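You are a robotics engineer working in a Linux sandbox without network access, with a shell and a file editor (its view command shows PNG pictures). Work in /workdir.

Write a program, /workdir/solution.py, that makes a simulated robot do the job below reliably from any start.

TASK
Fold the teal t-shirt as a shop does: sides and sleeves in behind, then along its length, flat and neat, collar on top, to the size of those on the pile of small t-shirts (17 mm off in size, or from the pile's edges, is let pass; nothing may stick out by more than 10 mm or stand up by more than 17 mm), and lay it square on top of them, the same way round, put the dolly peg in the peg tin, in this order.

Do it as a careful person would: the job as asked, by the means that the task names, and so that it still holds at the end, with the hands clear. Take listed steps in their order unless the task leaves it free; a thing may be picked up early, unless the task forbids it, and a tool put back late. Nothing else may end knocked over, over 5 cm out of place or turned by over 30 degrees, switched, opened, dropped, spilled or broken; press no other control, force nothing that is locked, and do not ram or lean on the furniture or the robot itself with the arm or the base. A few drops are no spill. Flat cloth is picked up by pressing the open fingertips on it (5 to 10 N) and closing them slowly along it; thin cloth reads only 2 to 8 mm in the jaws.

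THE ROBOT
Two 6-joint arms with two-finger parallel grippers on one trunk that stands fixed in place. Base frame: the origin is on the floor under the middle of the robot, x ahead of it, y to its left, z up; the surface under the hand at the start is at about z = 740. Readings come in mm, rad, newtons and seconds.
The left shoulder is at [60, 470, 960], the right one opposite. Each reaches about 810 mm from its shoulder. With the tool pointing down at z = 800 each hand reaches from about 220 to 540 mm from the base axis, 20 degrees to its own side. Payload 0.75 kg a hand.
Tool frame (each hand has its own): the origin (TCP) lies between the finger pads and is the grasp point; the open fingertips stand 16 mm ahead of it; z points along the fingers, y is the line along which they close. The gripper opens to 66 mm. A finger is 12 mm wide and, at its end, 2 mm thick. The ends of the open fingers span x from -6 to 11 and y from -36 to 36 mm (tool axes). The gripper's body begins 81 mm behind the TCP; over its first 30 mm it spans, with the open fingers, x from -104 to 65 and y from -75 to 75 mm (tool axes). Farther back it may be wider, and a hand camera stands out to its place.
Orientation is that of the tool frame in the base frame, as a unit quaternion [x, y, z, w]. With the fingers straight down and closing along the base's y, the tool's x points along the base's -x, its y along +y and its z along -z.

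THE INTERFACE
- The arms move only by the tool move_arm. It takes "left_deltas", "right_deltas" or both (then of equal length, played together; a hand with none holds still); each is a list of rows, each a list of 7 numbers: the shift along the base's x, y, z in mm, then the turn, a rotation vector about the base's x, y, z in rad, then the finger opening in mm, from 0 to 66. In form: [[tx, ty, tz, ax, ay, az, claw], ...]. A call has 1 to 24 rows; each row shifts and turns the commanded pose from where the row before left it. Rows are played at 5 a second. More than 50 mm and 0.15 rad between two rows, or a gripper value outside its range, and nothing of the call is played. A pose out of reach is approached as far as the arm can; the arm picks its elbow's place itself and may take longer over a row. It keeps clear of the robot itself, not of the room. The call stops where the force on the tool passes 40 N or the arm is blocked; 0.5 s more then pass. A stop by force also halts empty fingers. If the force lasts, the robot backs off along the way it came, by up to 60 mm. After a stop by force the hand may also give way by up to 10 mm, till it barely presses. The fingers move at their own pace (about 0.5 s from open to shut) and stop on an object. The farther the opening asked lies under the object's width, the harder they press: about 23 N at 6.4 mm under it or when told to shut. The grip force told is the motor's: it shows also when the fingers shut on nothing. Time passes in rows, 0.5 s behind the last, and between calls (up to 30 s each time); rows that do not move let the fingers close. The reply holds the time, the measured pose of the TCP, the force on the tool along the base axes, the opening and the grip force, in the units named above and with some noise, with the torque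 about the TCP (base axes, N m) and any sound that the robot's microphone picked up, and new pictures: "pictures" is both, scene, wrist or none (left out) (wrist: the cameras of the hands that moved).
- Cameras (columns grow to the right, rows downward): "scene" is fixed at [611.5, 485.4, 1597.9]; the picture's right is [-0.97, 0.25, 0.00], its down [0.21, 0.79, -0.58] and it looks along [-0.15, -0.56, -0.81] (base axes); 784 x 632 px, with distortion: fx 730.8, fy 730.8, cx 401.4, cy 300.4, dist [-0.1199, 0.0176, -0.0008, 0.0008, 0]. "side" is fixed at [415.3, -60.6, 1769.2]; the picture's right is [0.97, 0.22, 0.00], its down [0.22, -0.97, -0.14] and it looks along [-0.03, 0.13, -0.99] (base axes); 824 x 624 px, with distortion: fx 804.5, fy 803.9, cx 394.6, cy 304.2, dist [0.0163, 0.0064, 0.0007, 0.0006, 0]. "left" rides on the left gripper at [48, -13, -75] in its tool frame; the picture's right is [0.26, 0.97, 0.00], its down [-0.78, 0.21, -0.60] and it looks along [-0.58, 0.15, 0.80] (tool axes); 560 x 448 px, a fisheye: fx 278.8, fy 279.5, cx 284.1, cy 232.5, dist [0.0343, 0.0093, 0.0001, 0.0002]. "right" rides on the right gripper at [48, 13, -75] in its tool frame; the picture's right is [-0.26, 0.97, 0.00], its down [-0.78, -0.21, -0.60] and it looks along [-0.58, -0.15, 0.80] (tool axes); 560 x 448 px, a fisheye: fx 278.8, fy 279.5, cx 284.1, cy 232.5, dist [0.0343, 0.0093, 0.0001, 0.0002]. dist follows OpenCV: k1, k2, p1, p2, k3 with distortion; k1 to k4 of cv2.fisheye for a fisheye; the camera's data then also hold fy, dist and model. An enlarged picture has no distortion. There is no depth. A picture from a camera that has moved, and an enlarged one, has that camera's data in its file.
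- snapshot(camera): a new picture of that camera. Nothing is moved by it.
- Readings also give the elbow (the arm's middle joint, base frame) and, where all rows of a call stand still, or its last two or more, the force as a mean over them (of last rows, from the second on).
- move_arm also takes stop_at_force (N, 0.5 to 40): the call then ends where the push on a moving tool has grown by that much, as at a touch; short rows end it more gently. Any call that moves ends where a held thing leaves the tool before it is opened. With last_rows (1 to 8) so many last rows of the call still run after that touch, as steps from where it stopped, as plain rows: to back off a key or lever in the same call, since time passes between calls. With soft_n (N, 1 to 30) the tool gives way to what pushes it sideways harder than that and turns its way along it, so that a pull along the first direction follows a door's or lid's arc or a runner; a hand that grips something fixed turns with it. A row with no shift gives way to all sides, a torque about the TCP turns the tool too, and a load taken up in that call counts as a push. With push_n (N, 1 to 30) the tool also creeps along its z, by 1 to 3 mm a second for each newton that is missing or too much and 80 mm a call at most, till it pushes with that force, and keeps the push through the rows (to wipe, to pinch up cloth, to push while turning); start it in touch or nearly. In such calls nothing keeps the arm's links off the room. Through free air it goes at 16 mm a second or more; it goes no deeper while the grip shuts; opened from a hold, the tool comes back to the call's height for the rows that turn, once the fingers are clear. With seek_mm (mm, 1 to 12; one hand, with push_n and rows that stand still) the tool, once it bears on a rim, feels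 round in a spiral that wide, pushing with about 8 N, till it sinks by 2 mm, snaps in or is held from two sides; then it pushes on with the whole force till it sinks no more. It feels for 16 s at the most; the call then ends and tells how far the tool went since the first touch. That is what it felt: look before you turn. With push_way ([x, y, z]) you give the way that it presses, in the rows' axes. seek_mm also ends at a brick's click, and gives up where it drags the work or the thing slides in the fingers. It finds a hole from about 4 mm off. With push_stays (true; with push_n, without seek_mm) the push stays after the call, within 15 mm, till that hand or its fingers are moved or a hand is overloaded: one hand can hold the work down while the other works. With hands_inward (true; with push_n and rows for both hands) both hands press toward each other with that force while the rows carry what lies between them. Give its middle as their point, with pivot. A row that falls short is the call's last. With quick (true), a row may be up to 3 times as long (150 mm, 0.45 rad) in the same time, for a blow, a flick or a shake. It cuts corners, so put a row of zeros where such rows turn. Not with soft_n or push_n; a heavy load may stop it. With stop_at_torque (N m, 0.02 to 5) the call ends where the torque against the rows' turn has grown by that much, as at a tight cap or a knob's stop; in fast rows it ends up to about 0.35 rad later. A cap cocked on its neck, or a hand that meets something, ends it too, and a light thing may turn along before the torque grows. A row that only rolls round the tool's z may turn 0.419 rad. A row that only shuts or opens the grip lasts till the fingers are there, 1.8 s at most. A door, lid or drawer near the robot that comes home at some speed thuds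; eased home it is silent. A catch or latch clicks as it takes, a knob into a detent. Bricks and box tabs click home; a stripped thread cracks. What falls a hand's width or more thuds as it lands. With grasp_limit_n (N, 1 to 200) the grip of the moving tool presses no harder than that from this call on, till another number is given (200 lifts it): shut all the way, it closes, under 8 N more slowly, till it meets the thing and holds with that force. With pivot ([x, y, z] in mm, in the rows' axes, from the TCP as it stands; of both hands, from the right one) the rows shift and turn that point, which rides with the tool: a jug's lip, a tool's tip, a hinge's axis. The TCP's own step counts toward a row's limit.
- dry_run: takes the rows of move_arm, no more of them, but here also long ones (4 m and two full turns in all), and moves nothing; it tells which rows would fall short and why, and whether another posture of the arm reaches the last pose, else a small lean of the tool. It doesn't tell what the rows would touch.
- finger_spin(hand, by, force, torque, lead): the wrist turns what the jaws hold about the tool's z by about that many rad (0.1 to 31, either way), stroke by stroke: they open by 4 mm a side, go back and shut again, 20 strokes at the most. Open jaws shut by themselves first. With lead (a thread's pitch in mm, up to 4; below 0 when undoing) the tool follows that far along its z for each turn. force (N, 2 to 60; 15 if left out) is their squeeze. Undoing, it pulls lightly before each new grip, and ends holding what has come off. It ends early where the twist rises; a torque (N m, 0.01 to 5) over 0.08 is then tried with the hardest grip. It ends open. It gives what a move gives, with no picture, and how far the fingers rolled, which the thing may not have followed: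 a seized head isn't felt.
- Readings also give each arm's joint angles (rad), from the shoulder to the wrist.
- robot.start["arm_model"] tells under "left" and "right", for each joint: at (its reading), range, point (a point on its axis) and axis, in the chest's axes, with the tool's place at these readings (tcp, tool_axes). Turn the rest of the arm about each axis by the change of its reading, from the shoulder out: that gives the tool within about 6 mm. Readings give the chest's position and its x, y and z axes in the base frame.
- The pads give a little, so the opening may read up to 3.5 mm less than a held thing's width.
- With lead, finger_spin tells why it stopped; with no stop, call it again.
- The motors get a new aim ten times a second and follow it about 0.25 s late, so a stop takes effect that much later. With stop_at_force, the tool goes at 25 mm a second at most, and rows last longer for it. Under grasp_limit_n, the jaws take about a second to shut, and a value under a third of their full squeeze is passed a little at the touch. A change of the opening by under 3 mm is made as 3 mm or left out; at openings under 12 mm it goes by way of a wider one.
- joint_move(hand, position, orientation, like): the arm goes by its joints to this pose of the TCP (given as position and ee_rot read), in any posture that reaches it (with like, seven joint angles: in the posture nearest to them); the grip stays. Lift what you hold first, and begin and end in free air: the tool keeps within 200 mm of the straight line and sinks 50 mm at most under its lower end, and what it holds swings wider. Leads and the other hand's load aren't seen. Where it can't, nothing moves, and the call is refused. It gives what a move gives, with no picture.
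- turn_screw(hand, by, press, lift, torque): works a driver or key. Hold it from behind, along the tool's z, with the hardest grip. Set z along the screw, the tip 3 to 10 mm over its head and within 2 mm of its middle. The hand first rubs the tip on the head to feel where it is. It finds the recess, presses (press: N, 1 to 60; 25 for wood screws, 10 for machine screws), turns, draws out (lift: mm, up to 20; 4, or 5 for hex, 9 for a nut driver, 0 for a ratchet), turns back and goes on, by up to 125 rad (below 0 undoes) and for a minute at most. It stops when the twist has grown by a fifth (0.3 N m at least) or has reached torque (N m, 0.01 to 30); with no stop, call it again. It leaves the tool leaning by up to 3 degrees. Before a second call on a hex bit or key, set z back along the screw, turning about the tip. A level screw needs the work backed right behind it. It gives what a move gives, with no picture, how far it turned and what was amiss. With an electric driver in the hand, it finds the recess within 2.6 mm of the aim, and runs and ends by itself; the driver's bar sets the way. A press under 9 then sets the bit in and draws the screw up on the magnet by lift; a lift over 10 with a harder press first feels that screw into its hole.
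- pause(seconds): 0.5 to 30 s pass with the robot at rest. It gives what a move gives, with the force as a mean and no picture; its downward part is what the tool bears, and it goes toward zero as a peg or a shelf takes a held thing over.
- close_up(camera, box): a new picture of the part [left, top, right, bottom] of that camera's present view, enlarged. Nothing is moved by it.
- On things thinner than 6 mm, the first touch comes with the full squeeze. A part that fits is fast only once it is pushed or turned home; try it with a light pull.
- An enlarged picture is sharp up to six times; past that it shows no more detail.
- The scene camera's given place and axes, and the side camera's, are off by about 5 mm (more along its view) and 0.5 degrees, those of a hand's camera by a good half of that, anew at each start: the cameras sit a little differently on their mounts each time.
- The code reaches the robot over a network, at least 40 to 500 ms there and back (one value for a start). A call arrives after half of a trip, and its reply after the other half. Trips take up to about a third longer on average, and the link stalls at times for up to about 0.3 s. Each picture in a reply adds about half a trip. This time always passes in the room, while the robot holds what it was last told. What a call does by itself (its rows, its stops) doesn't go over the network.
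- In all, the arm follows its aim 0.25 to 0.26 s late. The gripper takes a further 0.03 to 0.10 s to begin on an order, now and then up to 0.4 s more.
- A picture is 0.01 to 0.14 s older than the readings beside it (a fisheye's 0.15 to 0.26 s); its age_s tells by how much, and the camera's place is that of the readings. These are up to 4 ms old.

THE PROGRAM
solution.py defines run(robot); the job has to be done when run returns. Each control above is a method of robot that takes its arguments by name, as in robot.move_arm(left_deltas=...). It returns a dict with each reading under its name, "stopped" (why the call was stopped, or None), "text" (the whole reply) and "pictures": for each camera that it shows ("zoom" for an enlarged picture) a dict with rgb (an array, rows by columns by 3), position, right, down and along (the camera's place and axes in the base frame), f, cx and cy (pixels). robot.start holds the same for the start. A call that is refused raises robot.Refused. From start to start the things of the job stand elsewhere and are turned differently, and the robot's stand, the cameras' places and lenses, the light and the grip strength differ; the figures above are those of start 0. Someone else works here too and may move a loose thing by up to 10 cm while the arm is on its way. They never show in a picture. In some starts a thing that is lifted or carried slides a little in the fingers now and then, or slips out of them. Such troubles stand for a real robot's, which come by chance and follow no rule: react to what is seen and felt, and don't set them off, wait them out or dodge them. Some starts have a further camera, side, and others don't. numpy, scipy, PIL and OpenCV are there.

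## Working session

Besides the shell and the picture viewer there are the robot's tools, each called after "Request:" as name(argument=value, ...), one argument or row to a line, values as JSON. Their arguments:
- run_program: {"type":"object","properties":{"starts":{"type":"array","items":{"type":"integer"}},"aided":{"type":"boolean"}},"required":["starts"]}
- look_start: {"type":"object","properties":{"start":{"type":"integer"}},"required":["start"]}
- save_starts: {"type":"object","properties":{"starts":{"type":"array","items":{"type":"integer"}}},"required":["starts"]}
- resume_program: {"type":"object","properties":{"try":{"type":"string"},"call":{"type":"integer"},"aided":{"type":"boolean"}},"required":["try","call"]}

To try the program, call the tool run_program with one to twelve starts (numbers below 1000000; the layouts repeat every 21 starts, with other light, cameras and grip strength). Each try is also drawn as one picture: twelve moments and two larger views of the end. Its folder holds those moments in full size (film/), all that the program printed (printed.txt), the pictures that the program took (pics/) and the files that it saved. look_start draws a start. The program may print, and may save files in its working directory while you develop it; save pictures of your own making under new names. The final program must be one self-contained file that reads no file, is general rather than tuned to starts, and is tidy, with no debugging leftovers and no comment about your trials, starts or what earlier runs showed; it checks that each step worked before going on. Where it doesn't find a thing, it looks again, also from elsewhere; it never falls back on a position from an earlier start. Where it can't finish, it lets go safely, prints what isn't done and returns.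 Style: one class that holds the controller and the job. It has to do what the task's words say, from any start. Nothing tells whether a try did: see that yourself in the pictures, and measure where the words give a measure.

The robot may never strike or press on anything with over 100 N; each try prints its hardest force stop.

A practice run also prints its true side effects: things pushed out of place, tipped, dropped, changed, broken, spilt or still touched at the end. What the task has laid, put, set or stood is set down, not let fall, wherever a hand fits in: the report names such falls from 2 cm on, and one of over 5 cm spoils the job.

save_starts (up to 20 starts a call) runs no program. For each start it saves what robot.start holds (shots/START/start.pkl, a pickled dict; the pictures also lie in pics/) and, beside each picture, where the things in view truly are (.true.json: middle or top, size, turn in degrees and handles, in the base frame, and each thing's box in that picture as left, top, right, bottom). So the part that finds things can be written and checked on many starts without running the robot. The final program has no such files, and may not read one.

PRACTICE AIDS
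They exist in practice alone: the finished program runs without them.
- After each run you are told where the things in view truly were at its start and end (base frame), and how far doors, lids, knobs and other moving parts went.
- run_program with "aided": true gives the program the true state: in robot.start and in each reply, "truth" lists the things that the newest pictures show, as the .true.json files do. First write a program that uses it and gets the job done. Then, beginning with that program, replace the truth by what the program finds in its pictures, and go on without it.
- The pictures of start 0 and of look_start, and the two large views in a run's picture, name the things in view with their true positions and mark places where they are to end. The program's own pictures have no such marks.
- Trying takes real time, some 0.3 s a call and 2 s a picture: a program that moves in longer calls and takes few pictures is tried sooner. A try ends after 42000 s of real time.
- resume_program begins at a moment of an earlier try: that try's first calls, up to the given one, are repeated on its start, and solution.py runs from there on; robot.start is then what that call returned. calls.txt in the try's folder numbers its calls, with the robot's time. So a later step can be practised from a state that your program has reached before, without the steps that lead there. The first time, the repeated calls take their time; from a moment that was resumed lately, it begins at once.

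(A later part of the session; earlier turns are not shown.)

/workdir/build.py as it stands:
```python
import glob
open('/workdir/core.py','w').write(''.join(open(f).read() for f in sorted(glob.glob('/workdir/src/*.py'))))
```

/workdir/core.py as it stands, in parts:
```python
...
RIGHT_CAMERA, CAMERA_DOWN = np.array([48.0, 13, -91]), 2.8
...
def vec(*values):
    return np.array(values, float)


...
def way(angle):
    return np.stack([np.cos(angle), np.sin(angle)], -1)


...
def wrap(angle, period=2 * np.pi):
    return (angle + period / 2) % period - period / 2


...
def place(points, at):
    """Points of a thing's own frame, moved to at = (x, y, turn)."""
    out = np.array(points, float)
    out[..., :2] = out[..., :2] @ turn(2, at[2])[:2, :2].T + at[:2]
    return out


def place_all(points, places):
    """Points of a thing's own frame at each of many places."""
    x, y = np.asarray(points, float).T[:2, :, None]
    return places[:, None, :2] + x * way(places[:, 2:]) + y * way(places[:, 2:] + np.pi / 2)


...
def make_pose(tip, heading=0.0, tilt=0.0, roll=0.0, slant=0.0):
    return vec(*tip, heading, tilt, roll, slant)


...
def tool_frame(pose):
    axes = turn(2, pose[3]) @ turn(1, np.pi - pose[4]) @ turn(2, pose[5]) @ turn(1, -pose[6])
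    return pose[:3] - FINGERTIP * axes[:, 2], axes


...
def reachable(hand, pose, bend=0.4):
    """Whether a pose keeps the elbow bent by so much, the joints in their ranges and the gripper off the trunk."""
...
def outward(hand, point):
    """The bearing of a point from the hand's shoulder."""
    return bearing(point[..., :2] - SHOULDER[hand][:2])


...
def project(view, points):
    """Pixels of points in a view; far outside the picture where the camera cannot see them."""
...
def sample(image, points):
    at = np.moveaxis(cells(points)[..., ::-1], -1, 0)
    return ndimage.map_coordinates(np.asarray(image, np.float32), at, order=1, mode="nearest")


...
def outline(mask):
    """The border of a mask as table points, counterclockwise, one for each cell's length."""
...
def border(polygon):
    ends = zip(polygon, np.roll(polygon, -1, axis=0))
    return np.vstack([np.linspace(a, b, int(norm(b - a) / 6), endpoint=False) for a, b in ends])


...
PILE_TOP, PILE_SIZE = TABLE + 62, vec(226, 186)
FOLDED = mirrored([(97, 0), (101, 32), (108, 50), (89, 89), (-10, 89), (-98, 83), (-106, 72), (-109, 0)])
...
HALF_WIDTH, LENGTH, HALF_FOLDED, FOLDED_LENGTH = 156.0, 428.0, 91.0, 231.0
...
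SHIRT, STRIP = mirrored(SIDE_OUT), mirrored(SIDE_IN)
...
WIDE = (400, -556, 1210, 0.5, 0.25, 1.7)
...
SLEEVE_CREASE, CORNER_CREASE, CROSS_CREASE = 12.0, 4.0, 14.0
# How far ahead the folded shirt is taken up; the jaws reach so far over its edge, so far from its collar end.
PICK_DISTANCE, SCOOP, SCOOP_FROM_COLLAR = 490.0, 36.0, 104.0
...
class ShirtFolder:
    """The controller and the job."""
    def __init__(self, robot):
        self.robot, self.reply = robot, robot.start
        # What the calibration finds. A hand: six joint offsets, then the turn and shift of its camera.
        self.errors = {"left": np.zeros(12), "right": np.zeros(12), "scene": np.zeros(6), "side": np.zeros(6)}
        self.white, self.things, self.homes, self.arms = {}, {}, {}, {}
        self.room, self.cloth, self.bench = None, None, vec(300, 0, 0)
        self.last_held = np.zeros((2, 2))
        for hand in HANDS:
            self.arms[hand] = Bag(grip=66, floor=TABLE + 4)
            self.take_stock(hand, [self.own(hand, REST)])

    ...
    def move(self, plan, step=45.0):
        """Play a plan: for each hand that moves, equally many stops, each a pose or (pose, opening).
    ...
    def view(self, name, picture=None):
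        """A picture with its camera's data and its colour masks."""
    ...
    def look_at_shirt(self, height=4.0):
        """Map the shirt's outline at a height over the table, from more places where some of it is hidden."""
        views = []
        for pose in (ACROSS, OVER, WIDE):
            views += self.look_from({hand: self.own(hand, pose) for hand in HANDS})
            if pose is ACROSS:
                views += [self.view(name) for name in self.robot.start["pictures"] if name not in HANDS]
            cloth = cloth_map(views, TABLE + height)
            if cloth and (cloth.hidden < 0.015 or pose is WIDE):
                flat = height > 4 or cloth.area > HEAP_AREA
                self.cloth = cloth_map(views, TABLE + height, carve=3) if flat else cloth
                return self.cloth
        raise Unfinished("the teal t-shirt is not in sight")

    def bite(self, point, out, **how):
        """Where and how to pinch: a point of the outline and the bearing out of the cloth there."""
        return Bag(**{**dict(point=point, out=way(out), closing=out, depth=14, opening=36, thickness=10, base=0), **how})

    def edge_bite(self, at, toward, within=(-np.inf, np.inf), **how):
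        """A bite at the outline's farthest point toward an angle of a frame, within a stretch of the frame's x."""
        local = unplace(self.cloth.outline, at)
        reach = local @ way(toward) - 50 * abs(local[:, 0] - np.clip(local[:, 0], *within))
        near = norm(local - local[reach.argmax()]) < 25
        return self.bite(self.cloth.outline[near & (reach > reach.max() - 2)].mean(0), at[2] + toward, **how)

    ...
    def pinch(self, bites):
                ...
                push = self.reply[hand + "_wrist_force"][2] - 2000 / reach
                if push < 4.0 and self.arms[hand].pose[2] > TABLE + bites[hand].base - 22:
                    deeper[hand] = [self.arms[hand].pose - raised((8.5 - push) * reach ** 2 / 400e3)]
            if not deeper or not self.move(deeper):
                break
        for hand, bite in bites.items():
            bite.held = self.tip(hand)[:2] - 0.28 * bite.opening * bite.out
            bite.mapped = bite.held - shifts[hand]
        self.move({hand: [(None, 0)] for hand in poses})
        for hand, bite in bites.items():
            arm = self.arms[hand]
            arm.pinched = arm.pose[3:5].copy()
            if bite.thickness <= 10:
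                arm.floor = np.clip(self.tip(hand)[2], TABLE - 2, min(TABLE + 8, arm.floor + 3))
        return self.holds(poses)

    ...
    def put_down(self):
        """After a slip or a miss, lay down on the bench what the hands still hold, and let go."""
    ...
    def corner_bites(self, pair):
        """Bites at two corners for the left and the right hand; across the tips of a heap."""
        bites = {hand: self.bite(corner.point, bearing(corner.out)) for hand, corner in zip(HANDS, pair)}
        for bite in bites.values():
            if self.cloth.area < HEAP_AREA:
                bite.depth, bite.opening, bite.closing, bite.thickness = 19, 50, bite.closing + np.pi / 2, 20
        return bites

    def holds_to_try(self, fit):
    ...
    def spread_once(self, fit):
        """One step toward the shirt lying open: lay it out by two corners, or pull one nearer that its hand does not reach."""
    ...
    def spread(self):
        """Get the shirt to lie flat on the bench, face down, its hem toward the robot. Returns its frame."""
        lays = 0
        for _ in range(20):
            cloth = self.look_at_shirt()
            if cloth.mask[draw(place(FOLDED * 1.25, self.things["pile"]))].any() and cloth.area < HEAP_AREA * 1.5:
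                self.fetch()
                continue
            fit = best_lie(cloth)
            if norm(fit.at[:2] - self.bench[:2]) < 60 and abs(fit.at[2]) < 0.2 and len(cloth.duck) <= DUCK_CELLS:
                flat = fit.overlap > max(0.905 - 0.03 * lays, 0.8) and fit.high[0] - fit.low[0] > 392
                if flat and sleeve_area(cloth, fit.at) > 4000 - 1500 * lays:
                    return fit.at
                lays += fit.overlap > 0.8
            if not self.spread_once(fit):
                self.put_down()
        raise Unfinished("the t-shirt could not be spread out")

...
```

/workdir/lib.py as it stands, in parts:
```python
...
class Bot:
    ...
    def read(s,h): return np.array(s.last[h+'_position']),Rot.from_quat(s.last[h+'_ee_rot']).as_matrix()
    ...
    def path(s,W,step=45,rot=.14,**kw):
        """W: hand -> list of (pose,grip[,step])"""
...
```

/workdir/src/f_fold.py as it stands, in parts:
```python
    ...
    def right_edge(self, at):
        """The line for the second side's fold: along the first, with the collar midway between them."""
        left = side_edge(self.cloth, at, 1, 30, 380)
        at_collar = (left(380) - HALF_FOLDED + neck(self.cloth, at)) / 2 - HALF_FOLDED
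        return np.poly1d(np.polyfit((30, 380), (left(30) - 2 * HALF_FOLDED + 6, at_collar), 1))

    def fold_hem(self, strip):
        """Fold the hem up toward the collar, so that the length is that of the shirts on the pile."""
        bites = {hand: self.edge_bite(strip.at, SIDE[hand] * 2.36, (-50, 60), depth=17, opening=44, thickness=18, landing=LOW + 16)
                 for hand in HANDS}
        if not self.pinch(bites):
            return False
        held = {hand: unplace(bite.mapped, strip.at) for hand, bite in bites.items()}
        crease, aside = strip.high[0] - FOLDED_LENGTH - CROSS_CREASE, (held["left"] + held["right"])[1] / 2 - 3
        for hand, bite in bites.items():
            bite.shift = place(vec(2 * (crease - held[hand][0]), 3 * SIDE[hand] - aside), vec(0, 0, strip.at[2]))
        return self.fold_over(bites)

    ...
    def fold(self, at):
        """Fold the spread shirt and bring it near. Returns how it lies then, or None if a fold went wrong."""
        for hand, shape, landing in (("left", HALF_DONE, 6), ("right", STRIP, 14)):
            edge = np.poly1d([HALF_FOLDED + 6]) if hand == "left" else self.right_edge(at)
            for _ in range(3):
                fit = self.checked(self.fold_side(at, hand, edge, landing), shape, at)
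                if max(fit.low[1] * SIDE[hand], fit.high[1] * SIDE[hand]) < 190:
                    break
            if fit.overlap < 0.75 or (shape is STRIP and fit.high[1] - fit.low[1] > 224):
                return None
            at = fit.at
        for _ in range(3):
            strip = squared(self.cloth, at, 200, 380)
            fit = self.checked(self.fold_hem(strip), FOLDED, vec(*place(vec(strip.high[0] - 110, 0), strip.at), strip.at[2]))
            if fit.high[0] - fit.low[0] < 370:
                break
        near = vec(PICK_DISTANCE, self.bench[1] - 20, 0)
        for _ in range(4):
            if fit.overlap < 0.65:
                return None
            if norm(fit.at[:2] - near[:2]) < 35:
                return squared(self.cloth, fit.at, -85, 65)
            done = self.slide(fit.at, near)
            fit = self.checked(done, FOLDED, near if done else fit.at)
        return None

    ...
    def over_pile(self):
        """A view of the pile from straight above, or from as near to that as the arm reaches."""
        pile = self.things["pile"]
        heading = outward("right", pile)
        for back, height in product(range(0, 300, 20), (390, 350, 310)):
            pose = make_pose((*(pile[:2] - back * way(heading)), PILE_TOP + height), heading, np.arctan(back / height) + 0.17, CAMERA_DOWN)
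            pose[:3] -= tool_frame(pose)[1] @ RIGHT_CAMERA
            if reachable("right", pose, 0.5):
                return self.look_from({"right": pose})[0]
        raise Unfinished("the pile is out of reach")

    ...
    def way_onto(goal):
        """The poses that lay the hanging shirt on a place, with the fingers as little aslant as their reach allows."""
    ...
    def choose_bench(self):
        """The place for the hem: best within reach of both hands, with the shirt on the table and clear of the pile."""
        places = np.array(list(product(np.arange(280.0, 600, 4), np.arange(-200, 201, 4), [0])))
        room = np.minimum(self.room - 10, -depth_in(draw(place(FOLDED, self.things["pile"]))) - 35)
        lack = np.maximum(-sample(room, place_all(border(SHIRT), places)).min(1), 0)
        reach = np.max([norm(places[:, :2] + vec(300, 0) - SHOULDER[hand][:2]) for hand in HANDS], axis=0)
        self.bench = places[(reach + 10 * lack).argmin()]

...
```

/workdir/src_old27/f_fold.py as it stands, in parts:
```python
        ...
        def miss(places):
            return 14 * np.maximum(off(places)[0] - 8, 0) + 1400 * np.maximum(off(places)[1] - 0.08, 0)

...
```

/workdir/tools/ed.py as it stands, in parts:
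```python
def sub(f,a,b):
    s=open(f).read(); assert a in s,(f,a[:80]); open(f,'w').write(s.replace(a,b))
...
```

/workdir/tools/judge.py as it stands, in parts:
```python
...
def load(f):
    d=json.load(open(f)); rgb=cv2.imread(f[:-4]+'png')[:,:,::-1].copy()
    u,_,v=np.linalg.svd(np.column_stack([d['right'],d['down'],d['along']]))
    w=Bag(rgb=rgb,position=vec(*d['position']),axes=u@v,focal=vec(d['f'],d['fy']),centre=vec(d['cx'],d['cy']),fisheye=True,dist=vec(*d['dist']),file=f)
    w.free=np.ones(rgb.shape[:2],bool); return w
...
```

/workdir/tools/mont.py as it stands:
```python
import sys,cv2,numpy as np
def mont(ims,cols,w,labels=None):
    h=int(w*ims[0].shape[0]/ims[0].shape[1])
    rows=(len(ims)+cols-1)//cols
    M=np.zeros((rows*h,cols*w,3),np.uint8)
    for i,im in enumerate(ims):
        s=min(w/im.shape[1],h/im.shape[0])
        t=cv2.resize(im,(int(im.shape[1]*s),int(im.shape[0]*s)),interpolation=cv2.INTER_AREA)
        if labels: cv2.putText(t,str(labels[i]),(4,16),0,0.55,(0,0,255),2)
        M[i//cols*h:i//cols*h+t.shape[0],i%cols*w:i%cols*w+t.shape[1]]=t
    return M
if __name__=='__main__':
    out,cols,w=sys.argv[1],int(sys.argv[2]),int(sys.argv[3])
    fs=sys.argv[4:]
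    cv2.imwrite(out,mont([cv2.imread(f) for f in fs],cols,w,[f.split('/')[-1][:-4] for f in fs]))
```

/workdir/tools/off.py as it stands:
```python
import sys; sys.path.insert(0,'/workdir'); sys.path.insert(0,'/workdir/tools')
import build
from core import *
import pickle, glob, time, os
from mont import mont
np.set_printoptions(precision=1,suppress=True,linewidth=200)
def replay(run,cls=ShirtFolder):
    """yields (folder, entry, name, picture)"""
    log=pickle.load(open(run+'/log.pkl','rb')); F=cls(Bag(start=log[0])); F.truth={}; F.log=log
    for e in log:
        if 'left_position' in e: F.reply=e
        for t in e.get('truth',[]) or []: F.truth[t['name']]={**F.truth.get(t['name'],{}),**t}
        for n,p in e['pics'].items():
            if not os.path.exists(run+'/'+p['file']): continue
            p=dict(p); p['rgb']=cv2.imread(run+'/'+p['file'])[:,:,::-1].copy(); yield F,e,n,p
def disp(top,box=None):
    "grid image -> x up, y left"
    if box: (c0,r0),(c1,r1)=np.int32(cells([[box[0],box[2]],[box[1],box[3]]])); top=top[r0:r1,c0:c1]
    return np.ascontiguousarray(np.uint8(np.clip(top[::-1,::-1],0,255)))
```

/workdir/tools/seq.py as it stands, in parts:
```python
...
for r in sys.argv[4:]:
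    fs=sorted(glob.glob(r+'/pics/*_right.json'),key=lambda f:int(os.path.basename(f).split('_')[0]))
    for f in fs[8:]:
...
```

View /workdir/a.png

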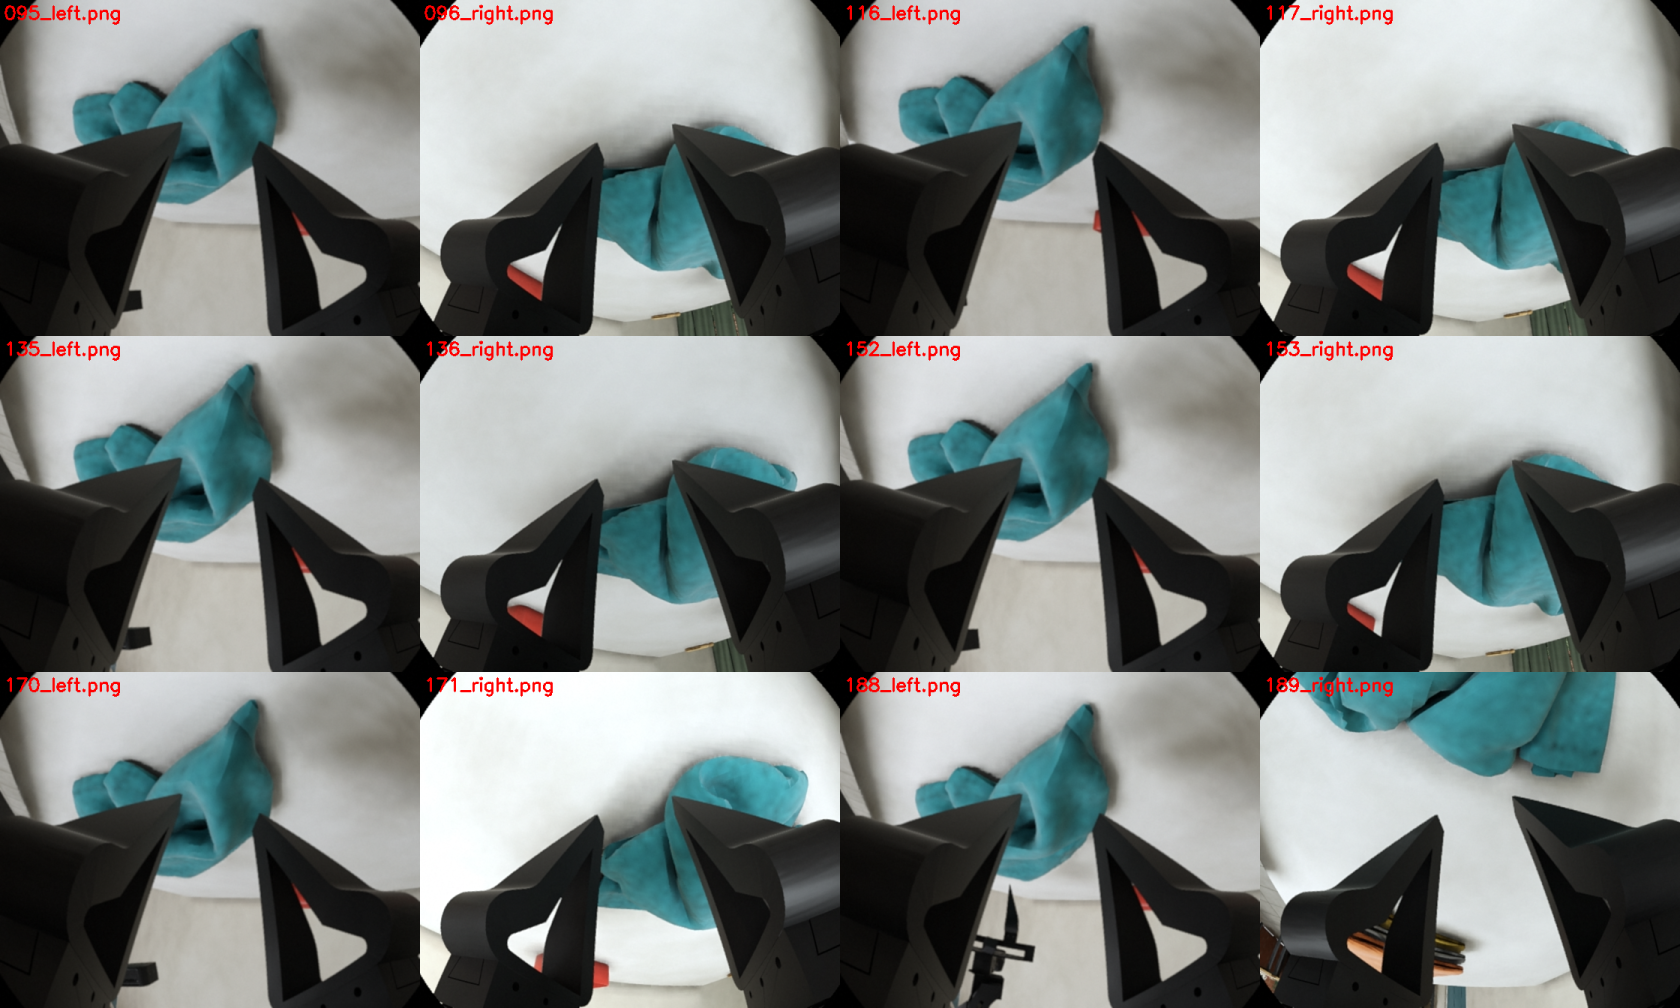

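```bash
cd /workdir; python - <<'E'
import pickle,glob
import numpy as np
n=0
for r in sorted(glob.glob('runs/04[2-5]_*')):
    try: log=pickle.load(open(r+'/log.pkl','rb'))
    except Exception: continue
    for i,e in enumerate(log):
        if e.get('stopped'):
            p=next(x for x in log[i-1::-1] if 'left_position' in x)
            print(r,e['n'],str(e['stopped'])[:150],'dt',round(e['time_s']-p['time_s'],1))
            for h in('left','right'):
                k=e['call'][1].get(h+'_deltas')
                if k: print('    ',h,len(k),np.round(k[-1],1).tolist(),'F',p[h+'_wrist_force'],e[h+'_wrist_force'],'pos',p[h+'_position'],e[h+'_position'],'gap',p[h+'_finger_gap'],e[h+'_finger_gap'])
E
```

```text
runs/042_start139 83 stopped in row 1 (left hand): the force on the tool passed its limit at 40 N (the readings are from after the stop); the commanded pose is now the mea dt 0.9
     left 1 [0.0, 0.0, 0.0, 0.0, 0.0, 0.0, 0.0] F [-9.6, 10.7, 13.7] [1.3, -3.6, -1.7] pos [345.7, 93.4, 759.7] [348.5, 93.8, 759.6] gap 50.4 24.5
     right 1 [0.0, 0.0, 0.0, 0.0, 0.0, 0.0, 0.0] F [-14.7, -14.7, 12.0] [-4.6, -4.7, 3.4] pos [563.7, -12.1, 761.1] [565.8, -13.8, 761.2] gap 50.0 3.2
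runs/042_start139 300 stopped in row 1 (left hand): the force on the tool passed its limit at 47 N (the readings are from after the stop); the commanded pose is now the mea dt 0.8
     left 1 [0.0, 0.0, 0.0, 0.0, 0.0, 0.0, 0.0] F [-8.5, 13.0, 17.4] [0.3, -2.5, 1.9] pos [309.6, 100.1, 758.5] [309.2, 97.1, 758.8] gap 51.1 43.6
     right 1 [0.0, 0.0, 0.0, 0.0, 0.0, 0.0, 0.0] F [-11.3, -15.6, 6.9] [9.1, 14.6, -0.4] pos [509.2, 83.4, 761.3] [509.3, 85.2, 761.2] gap 50.0 20.5
runs/045_start146 59 stopped in row 1 (right hand): the force on the tool passed its limit at 40 N (the readings are from after the stop); the commanded pose is now the me dt 1.0
     left 1 [0.0, 0.0, 0.0, 0.0, 0.0, 0.0, 0.0] F [-5.7, 15.5, 8.5] [2.3, -5.7, -1.2] pos [334.6, -160.8, 757.8] [338.0, -160.9, 757.6] gap 49.7 3.2
     right 1 [0.0, 0.0, 0.0, 0.0, 0.0, 0.0, 0.0] F [-5.6, -1.7, 14.6] [0.8, 0.2, 0.4] pos [374.4, -412.4, 757.8] [374.1, -411.1, 757.8] gap 50.0 5.6
runs/045_start150 232 stopped in row 1 (left hand): the held thing left the tool; the commanded pose is now the measured one dt 1.9
     left 1 [-1.0, 11.4, 6.0, 0.1, 0.0, 0.0, 0.0] F [17.7, -7.4, 4.9] [-0.2, 0.7, 0.4] pos [575.1, 168.7, 1190.7] [574.6, 185.2, 1195.6] gap 5.6 0.0
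     right 1 [0.3, -11.0, -6.3, 0.0, 0.0, -0.0, 0.0] F [1.2, 3.3, -5.3] [6.5, 0.8, 3.4] pos [570.0, -165.9, 1186.0] [570.4, -182.5, 1182.3] gap 2.8 2.6
runs/045_start156 79 stopped in row 1 (left hand): the force on the tool passed its limit at 40 N (the readings are from after the stop); the commanded pose is now the mea dt 0.9
     left 1 [0.0, 0.0, 0.0, 0.0, 0.0, 0.0, 0.0] F [-12.0, 17.0, 11.6] [4.7, -6.5, -0.2] pos [462.4, -51.7, 760.5] [455.0, -58.1, 760.1] gap 49.8 4.0
     right 1 [0.0, 0.0, 0.0, 0.0, 0.0, 0.0, 0.0] F [3.5, 0.3, 9.5] [-0.6, 0.3, 6.4] pos [542.9, -290.9, 759.2] [543.0, -291.0, 759.0] gap 50.0 20.9
```

```bash
cd /workdir; rm -f a.png; python - <<'E'
import sys; sys.path.insert(0,'tools')
from off import *
import json
ims=[]
for r in sorted(glob.glob('runs/046_*')):
    fs=sorted(glob.glob(r+'/pics/*_right.json')); ds=[json.load(open(f)) for f in fs]
    i=[i for i,d in enumerate(ds) if d['position'][2]>1080 and d['along'][2]<-.8 and d['position'][1]<-300][-1]
    im=cv2.imread(fs[i][:-4]+'png'); cv2.putText(im,r[-3:]+str(np.round(ds[i]['position'])),(5,25),0,.7,(0,0,255),2); ims.append(im)
cv2.imwrite('a.png',mont(ims,4,400))
E
```

```text
(no output)
```

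View /workdir/a.png

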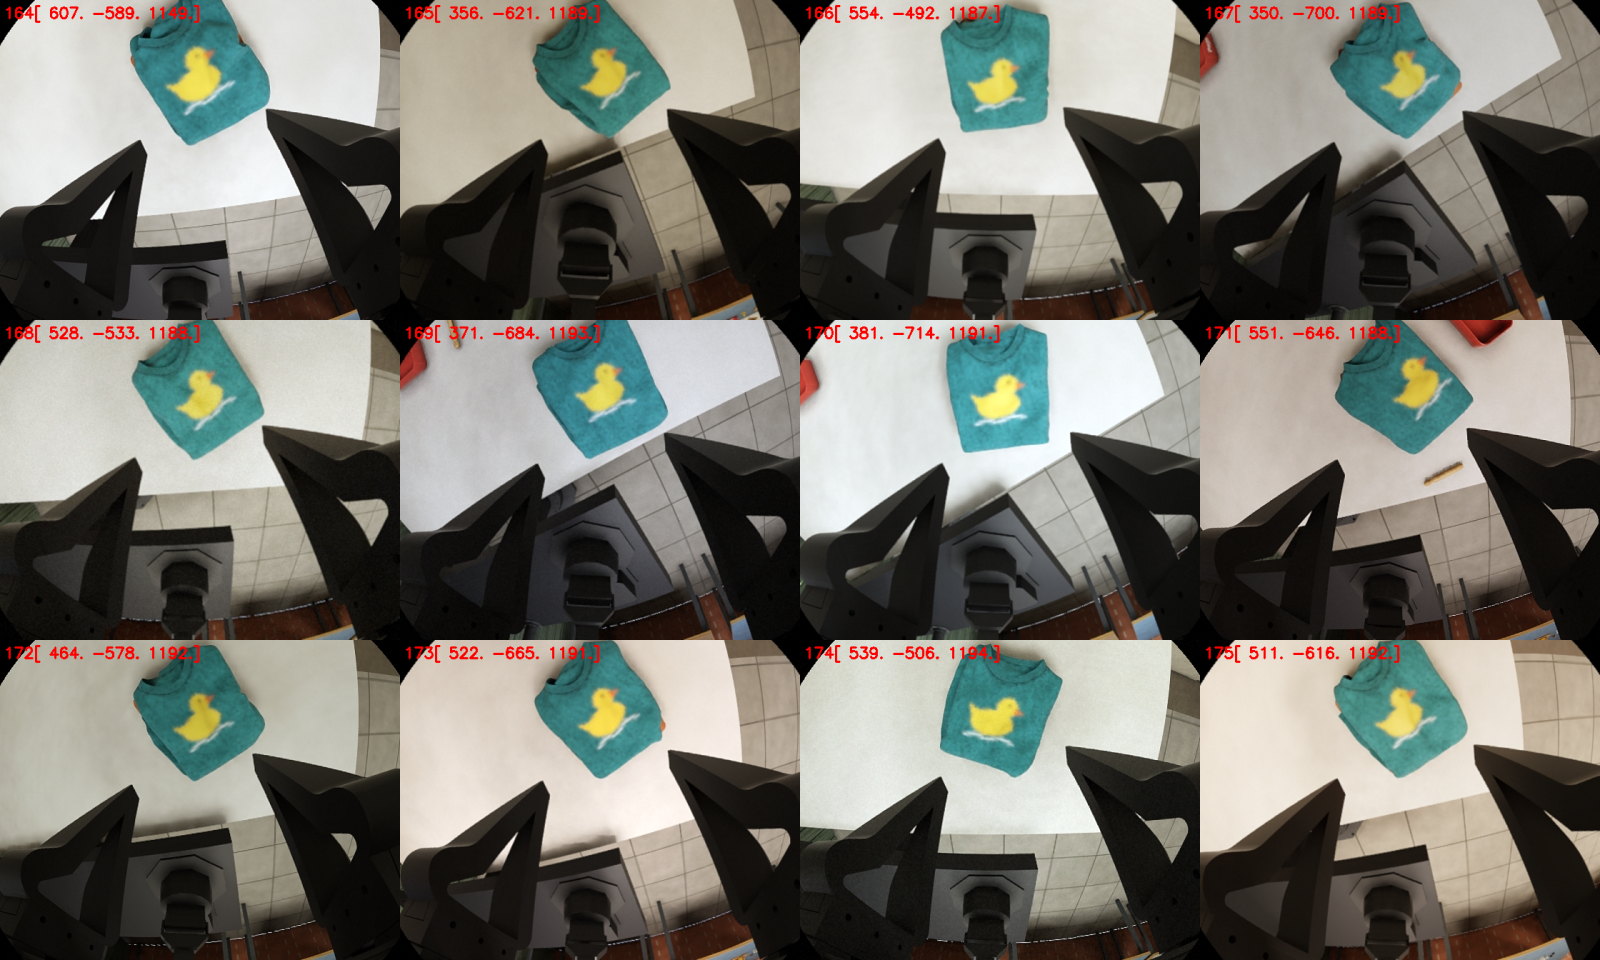

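```bash
cd /workdir; cat > tools/t7.py <<'E'
from off import *
L=pickle.load(open('layouts.pkl','rb')); st=pickle.load(open('shots/0/start.pkl','rb'))
F=ShirtFolder(Bag(start=st)); v=F.view('right',st['pictures']['right'])
pad=np.pad(v.free,100); dep=cv2.distanceTransform(np.uint8(pad),cv2.DIST_L2,5)-cv2.distanceTransform(np.uint8(~pad),cv2.DIST_L2,5)
def test(tilt,aside,roll,hs):
    out=[];H=[]
    for k,l in L.items():
        pile=l.things['pile']; heading=outward('right',pile)
        for back,height in product(range(0,300,20),hs):
            pose=make_pose((*(pile[:2]-back*way(heading)),PILE_TOP+height),heading+aside,np.arctan(back/height)+tilt,roll)
            pose[:3]-=tool_frame(pose)[1]@RIGHT_CAMERA
            if reachable('right',pose,.5): break
        tcp,ax=tool_frame(pose); v.position=tcp+ax@v.given[0]; v.axes=ax@v.given[1]
        P=place(border(FOLDED*1.08),pile); u=np.int32(project(v,np.c_[P,np.full(len(P),816)]))+100
        out.append(dep[u[:,1],u[:,0]].min()); H.append((back,height))
    return np.array(out),H
print(test(.17,0,2.8,(390,350,310)))
res=[(np.sort(test(t,a,r,(420,390,350,310))[0])[:5].mean(),t,a,r) for t,a,r in product((.2,.24,.28,.32),(0,-.15,-.3,-.45),(2.3,2.45,2.6,2.8))]
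res.sort(reverse=True); print(res[:6]); print(test(*res[0][1:],(420,390,350,310)))
E
python tools/t7.py
```

```text
(array([ -5. ,  -4. ,   2. ,  -6. ,  -5. ,  -6. ,  -2. ,  -6. ,  -2. ,   2. ,  -6. ,   2. ,  -4. , -19.6,  -2. ,  -3. ,  -5. , -14. ,  -6. ,   6. ,  -6. ], dtype=float32), [(0, 390), (0, 390), (0, 390), (0, 390), (0, 390), (0, 390), (0, 390), (0, 390), (0, 390), (0, 390), (0, 390), (0, 390), (0, 390), (80, 310), (0, 390), (0, 390), (0, 390), (0, 350), (0, 390), (0, 390), (0, 390)])
[(np.float32(9.547598), 0.2, -0.15, 2.8), (np.float32(1.8393799), 0.24, -0.15, 2.8), (np.float32(1.6031002), 0.2, 0, 2.6), (np.float32(1.6), 0.2, -0.15, 2.6), (np.float32(0.040620424), 0.24, -0.15, 2.6), (np.float32(-0.39875937), 0.24, 0, 2.6)]
(array([32.2, 13.2,  3.6, 38.7, 25.2, 36.6, 23.4, 35.6, 20.2, 19. , 26. ,  8. , 29.4, 14.2, 19. , 20.4, 39.5, 25.6, 31. ,  8.8, 28.8], dtype=float32), [(280, 310), (220, 310), (240, 310), (280, 310), (240, 310), (280, 310), (280, 310), (280, 310), (280, 310), (280, 310), (200, 350), (280, 310), (280, 310), (260, 310), (240, 310), (240, 310), (280, 310), (260, 310), (200, 390), (280, 310), (220, 350)])
```

```bash
cd /workdir; python - <<'E'
s=open('tools/t7.py').read()
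s=s[:s.index('print(test(.17')]+'''
res=[]
for t,a,q in product((.2,.24,.28),(0.3,.15,0,-.15,-.3,-.45),(2.6,2.7,2.8)):
    o,H=test(t,a,q+a,(430,390,350,310))
    if sum(b>0 for b,h in H)<=1: res.append((np.sort(o)[1:6].mean(),t,a,q+a))
res.sort(reverse=True); print(res[:8]); print(test(*res[0][1:],(430,390,350,310)))
'''
open('tools/t7.py','w').write(s)
E
python tools/t7.py
```

```text
[(np.float32(6.1162796), 0.24, -0.3, 2.5), (np.float32(6.1131797), 0.24, -0.15, 2.5500000000000003), (np.float32(5.4), 0.2, 0, 2.6), (np.float32(4.99504), 0.24, -0.15, 2.65), (np.float32(4.95628), 0.24, 0, 2.6), (np.float32(4.2750397), 0.2, -0.15, 2.65), (np.float32(3.6), 0.2, -0.15, 2.5500000000000003), (np.float32(3.1969), 0.2, 0, 2.7)]
(array([ 18.2,  21. ,  10.2,  10. ,  18.8,  19. ,  11.6,  18.6,  13.6,   6. ,  19. ,  10.2,  18.8, -24.8,  20. ,  19.4,  22. ,  -1. ,  19. ,   5.4,  19. ], dtype=float32), [(0, 430), (0, 430), (0, 430), (0, 390), (0, 430), (0, 430), (0, 430), (0, 430), (0, 390), (0, 430), (0, 430), (0, 430), (0, 430), (80, 310), (0, 430), (0, 430), (0, 430), (0, 350), (0, 430), (0, 430), (0, 430)])
```

```bash
cd /workdir; cat tools/ed.py; python - <<'E'
import sys; sys.path.insert(0,'tools')
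from ed import *
sub(F,'''            pose = make_pose((*(pile[:2] - back * way(heading)), PILE_TOP + height), heading, np.arctan(back / height) + 0.17, CAMERA_DOWN)
''','''            tilt = np.arctan(back / height) + 0.24
            aside = -0.07 / tilt
            pose = make_pose((*(pile[:2] - back * way(heading)), PILE_TOP + height), heading + aside, tilt, CAMERA_DOWN + aside)
''')
sub(F,'(390, 350, 310)','(430, 390, 350, 310)')
sub(F,'left(30) - 2 * HALF_FOLDED + 6','left(30) - 2 * HALF_FOLDED + HEM_TAPER')
sub(F,'''        crease, aside = strip.high[0] - FOLDED_LENGTH - CROSS_CREASE, (held["left"] + held["right"])[1] / 2 - 3
''','''        crease, aside = strip.high[0] - FOLDED_LENGTH - CROSS_CREASE, (held["left"] + held["right"])[1] / 2 - HEM_ASIDE
''')
sub(S,'''# How far ahead the folded''','''# The hem's end is folded so much narrower, and so far to the left: taking the shirt up draws that layer to the right.
HEM_TAPER, HEM_ASIDE = 9.0, 9.0
# How far ahead the folded''')
sub(E,'''            if cloth and (cloth.hidden < 0.015 or pose is WIDE):
''','''            if cloth and (pose is WIDE or (cloth.hidden < 0.015 and abs(cloth.outline[:, 1]).max() < 360)):
''')
sub(E,'from more places where some of it is hidden.','from more places where it is hidden or far out.')
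sub(E,'''        self.move({hand: [(None, 0)] for hand in poses})
''','''        shut = {hand: [(None, 0)] for hand in poses}
        if not self.move(shut):
            self.move(shut)
''')
sub(E,'''across the tips of a heap."""''','''across the tips of a heap, and deeper after a miss."""''')
sub(E,'''bite.closing + np.pi / 2, 20
''','''bite.closing + np.pi / 2, 20
            bite.depth += 8 * (self.misses % 4)
''')
sub(E,'''            if not self.spread_once(fit):
                self.put_down()
''','''            self.misses = 0 if self.spread_once(fit) else self.misses + 1
            self.put_down()
''')
sub(C,'self.last_held = np.zeros((2, 2))','self.last_held, self.misses = np.zeros((2, 2)), 0')
E
cp -r src src_old47; python - <<'E'
import sys; sys.path.insert(0,'tools')
from ed import *
sub(F,'''        """The place for the hem: best within reach of both hands, with the shirt on the table and clear of the pile."""
''','''        """The hem's place: best in reach of both hands, the shirt clear of the pile and, but for its corners, on the table."""
''')
sub(F,'''        lack = np.maximum(-sample(room, place_all(border(SHIRT), places)).min(1), 0)
''','''        rim = [(x, y) for x, y in border(SHIRT) if x + HALF_WIDTH - abs(y) > 40]
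        lack = np.maximum(-sample(room, place_all(rim, places)).min(1), 0)
''')
sub(E,'''toward an angle of a frame, within a stretch of the frame's x."""''','''toward an angle of a frame, on the table and within a stretch of its x."""''')
sub(E,'''        reach = local @ way(toward) - 50 * abs(local[:, 0] - np.clip(local[:, 0], *within))
''','''        beyond = abs(local[:, 0] - np.clip(local[:, 0], *within)) + np.maximum(2 - sample(self.room, self.cloth.outline), 0)
        reach = local @ way(toward) - 50 * beyond
''')
sub(F,'''        near = vec(PICK_DISTANCE, self.bench[1] - 20, 0)
''','''        slant = self.way_onto(vec(*self.things["pile"][:2], wrap(self.things["pile"][2], np.pi))).slant
        near = vec(PICK_DISTANCE, self.bench[1] - 20, max(slant - 0.2, 0))
''')
E
grep -n "def touch" -A22 src/f_fold.py
```

```text
def sub(f,a,b):
    s=open(f).read(); assert a in s,(f,a[:80]); open(f,'w').write(s.replace(a,b))
def between(f,a,b,new):
    s=open(f).read(); i=s.index(a); j=s.index(b,i) if b else len(s); open(f,'w').write(s[:i]+new+s[j:])
G='/workdir/src/a_geometry.py'; V='/workdir/src/b_vision.py'; S='/workdir/src/b_wshirt.py'; C='/workdir/src/c_control.py'; D='/workdir/src/d_things.py'; E='/workdir/src/e_cloth.py'; F='/workdir/src/f_fold.py'
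188:    def touch(self, track, heading):
189-        """Lead the right hand's fingertips along a track (x, y, height, opening) over the pile's top."""
190-        tips = place(np.array(track)[:, :3] + vec(0, 0, PILE_TOP), self.things["pile"])
191-        option = next(pose_options("right", tips[norm(tips - SHOULDER["right"]).argmax()], heading, 0.1), None)
192-        stops = [(make_pose(tip, *option.pose[3:5]), point[3]) for tip, point in zip(tips, track)] if option else []
193-        if stops and self.travel({"right": stops[0][0]}, stops[0][1]):
194-            self.move({"right": stops[1:]}, step=16)
195-
196-    def stretch(self, lying):
197-        """Draw out the wrinkle that hanging leaves across the shirt: press the fingers on either side of it and open them."""
198-        middle = lying.corners.mean(0)
199-        self.touch([(*(middle + point), z, opening) for point in STRETCHES
200-                    for z, opening in ((58, 40), (6, 40), (6, 53), (6, 66), (6, 66), (52, 66))], self.things["pile"][2] - np.pi / 2)
201-
202-    def square_up(self):
203-        """Stroke the shirt's corners to those of the pile. Returns how it lies then."""
204-        lying = self.look_on_pile()
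205-        for _ in range(6):
206-            stroke = lying and smoothing_stroke(lying.corners)
207-            if not stroke:
208-                break
209-            start, end = stroke
210-            self.touch([(*start, 53, 24), (*start, 3, 24), (*end, 3, 24), (*end, 60, 24)], outward("right", self.things["pile"]))Traceback (most recent call last):
  File "<stdin>", line 13, in <module>
  File "/workdir/tools/ed.py", line 2, in sub
    s=open(f).read(); assert a in s,(f,a[:80]); open(f,'w').write(s.replace(a,b))
                             ^^^^^^
AssertionError: ('/workdir/src/b_wshirt.py', '# How far ahead the folded')
```

```bash
cd /workdir; ls; wc -l src/*; cat tools/ed.py; diff -r src src_old46
```

```text
__pycache__
a.png
b.png
build.py
cam.py
core.py
dev.py
exp.py
layouts.pkl
lib.py
pics
runs
shots
solution.py
src
src_old13
src_old27
src_old28
src_old39
src_old41
src_old42
src_old44
src_old45
src_old46
src_old47
start0
tools
view
wrapper.py
xf.py
xs.py
  233 src/a_geometry.py
  224 src/b_vision.py
  102 src/b_wshirt.py
  240 src/c_control.py
  253 src/d_things.py
  282 src/e_cloth.py
  284 src/f_fold.py
 1618 total
def sub(f,a,b):
    s=open(f).read(); assert a in s,(f,a[:80]); open(f,'w').write(s.replace(a,b))
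def between(f,a,b,new):
    s=open(f).read(); i=s.index(a); j=s.index(b,i) if b else len(s); open(f,'w').write(s[:i]+new+s[j:])
G='/workdir/src/a_geometry.py'; V='/workdir/src/b_vision.py'; S='/workdir/src/b_wshirt.py'; C='/workdir/src/c_control.py'; D='/workdir/src/d_things.py'; E='/workdir/src/e_cloth.py'; F='/workdir/src/f_fold.py'
diff -r src/e_cloth.py src_old46/e_cloth.py
22c22
<         """A bite at the outline's farthest point toward an angle of a frame, on the table and within a stretch of its x."""
---
>         """A bite at the outline's farthest point toward an angle of a frame, within a stretch of the frame's x."""
24,25c24
<         beyond = abs(local[:, 0] - np.clip(local[:, 0], *within)) + np.maximum(2 - sample(self.room, self.cloth.outline), 0)
<         reach = local @ way(toward) - 50 * beyond
---
>         reach = local @ way(toward) - 50 * abs(local[:, 0] - np.clip(local[:, 0], *within))
diff -r src/f_fold.py src_old46/f_fold.py
42c42
<         return np.poly1d(np.polyfit((30, 380), (left(30) - 2 * HALF_FOLDED + HEM_TAPER, at_collar), 1))
---
>         return np.poly1d(np.polyfit((30, 380), (left(30) - 2 * HALF_FOLDED + 6, at_collar), 1))
51c51
<         crease, aside = strip.high[0] - FOLDED_LENGTH - CROSS_CREASE, (held["left"] + held["right"])[1] / 2 - HEM_ASIDE
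---
>         crease, aside = strip.high[0] - FOLDED_LENGTH - CROSS_CREASE, (held["left"] + held["right"])[1] / 2 - 3
89,90c89
<         slant = self.way_onto(vec(*self.things["pile"][:2], wrap(self.things["pile"][2], np.pi))).slant
<         near = vec(PICK_DISTANCE, self.bench[1] - 20, max(slant - 0.2, 0))
---
>         near = vec(PICK_DISTANCE, self.bench[1] - 20, 0)
106,109c105,106
<         for back, height in product(range(0, 300, 20), (430, 390, 350, 310)):
<             tilt = np.arctan(back / height) + 0.24
<             aside = -0.07 / tilt
<             pose = make_pose((*(pile[:2] - back * way(heading)), PILE_TOP + height), heading + aside, tilt, CAMERA_DOWN + aside)
---
>         for back, height in product(range(0, 300, 20), (390, 350, 310)):
>             pose = make_pose((*(pile[:2] - back * way(heading)), PILE_TOP + height), heading, np.arctan(back / height) + 0.17, CAMERA_DOWN)
231c228
<         """The hem's place: best in reach of both hands, the shirt clear of the pile and, but for its corners, on the table."""
---
>         """The place for the hem: best within reach of both hands, with the shirt on the table and clear of the pile."""
234,235c231
<         rim = [(x, y) for x, y in border(SHIRT) if x + HALF_WIDTH - abs(y) > 40]
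<         lack = np.maximum(-sample(room, place_all(rim, places)).min(1), 0)
---
>         lack = np.maximum(-sample(room, place_all(border(SHIRT), places)).min(1), 0)
```

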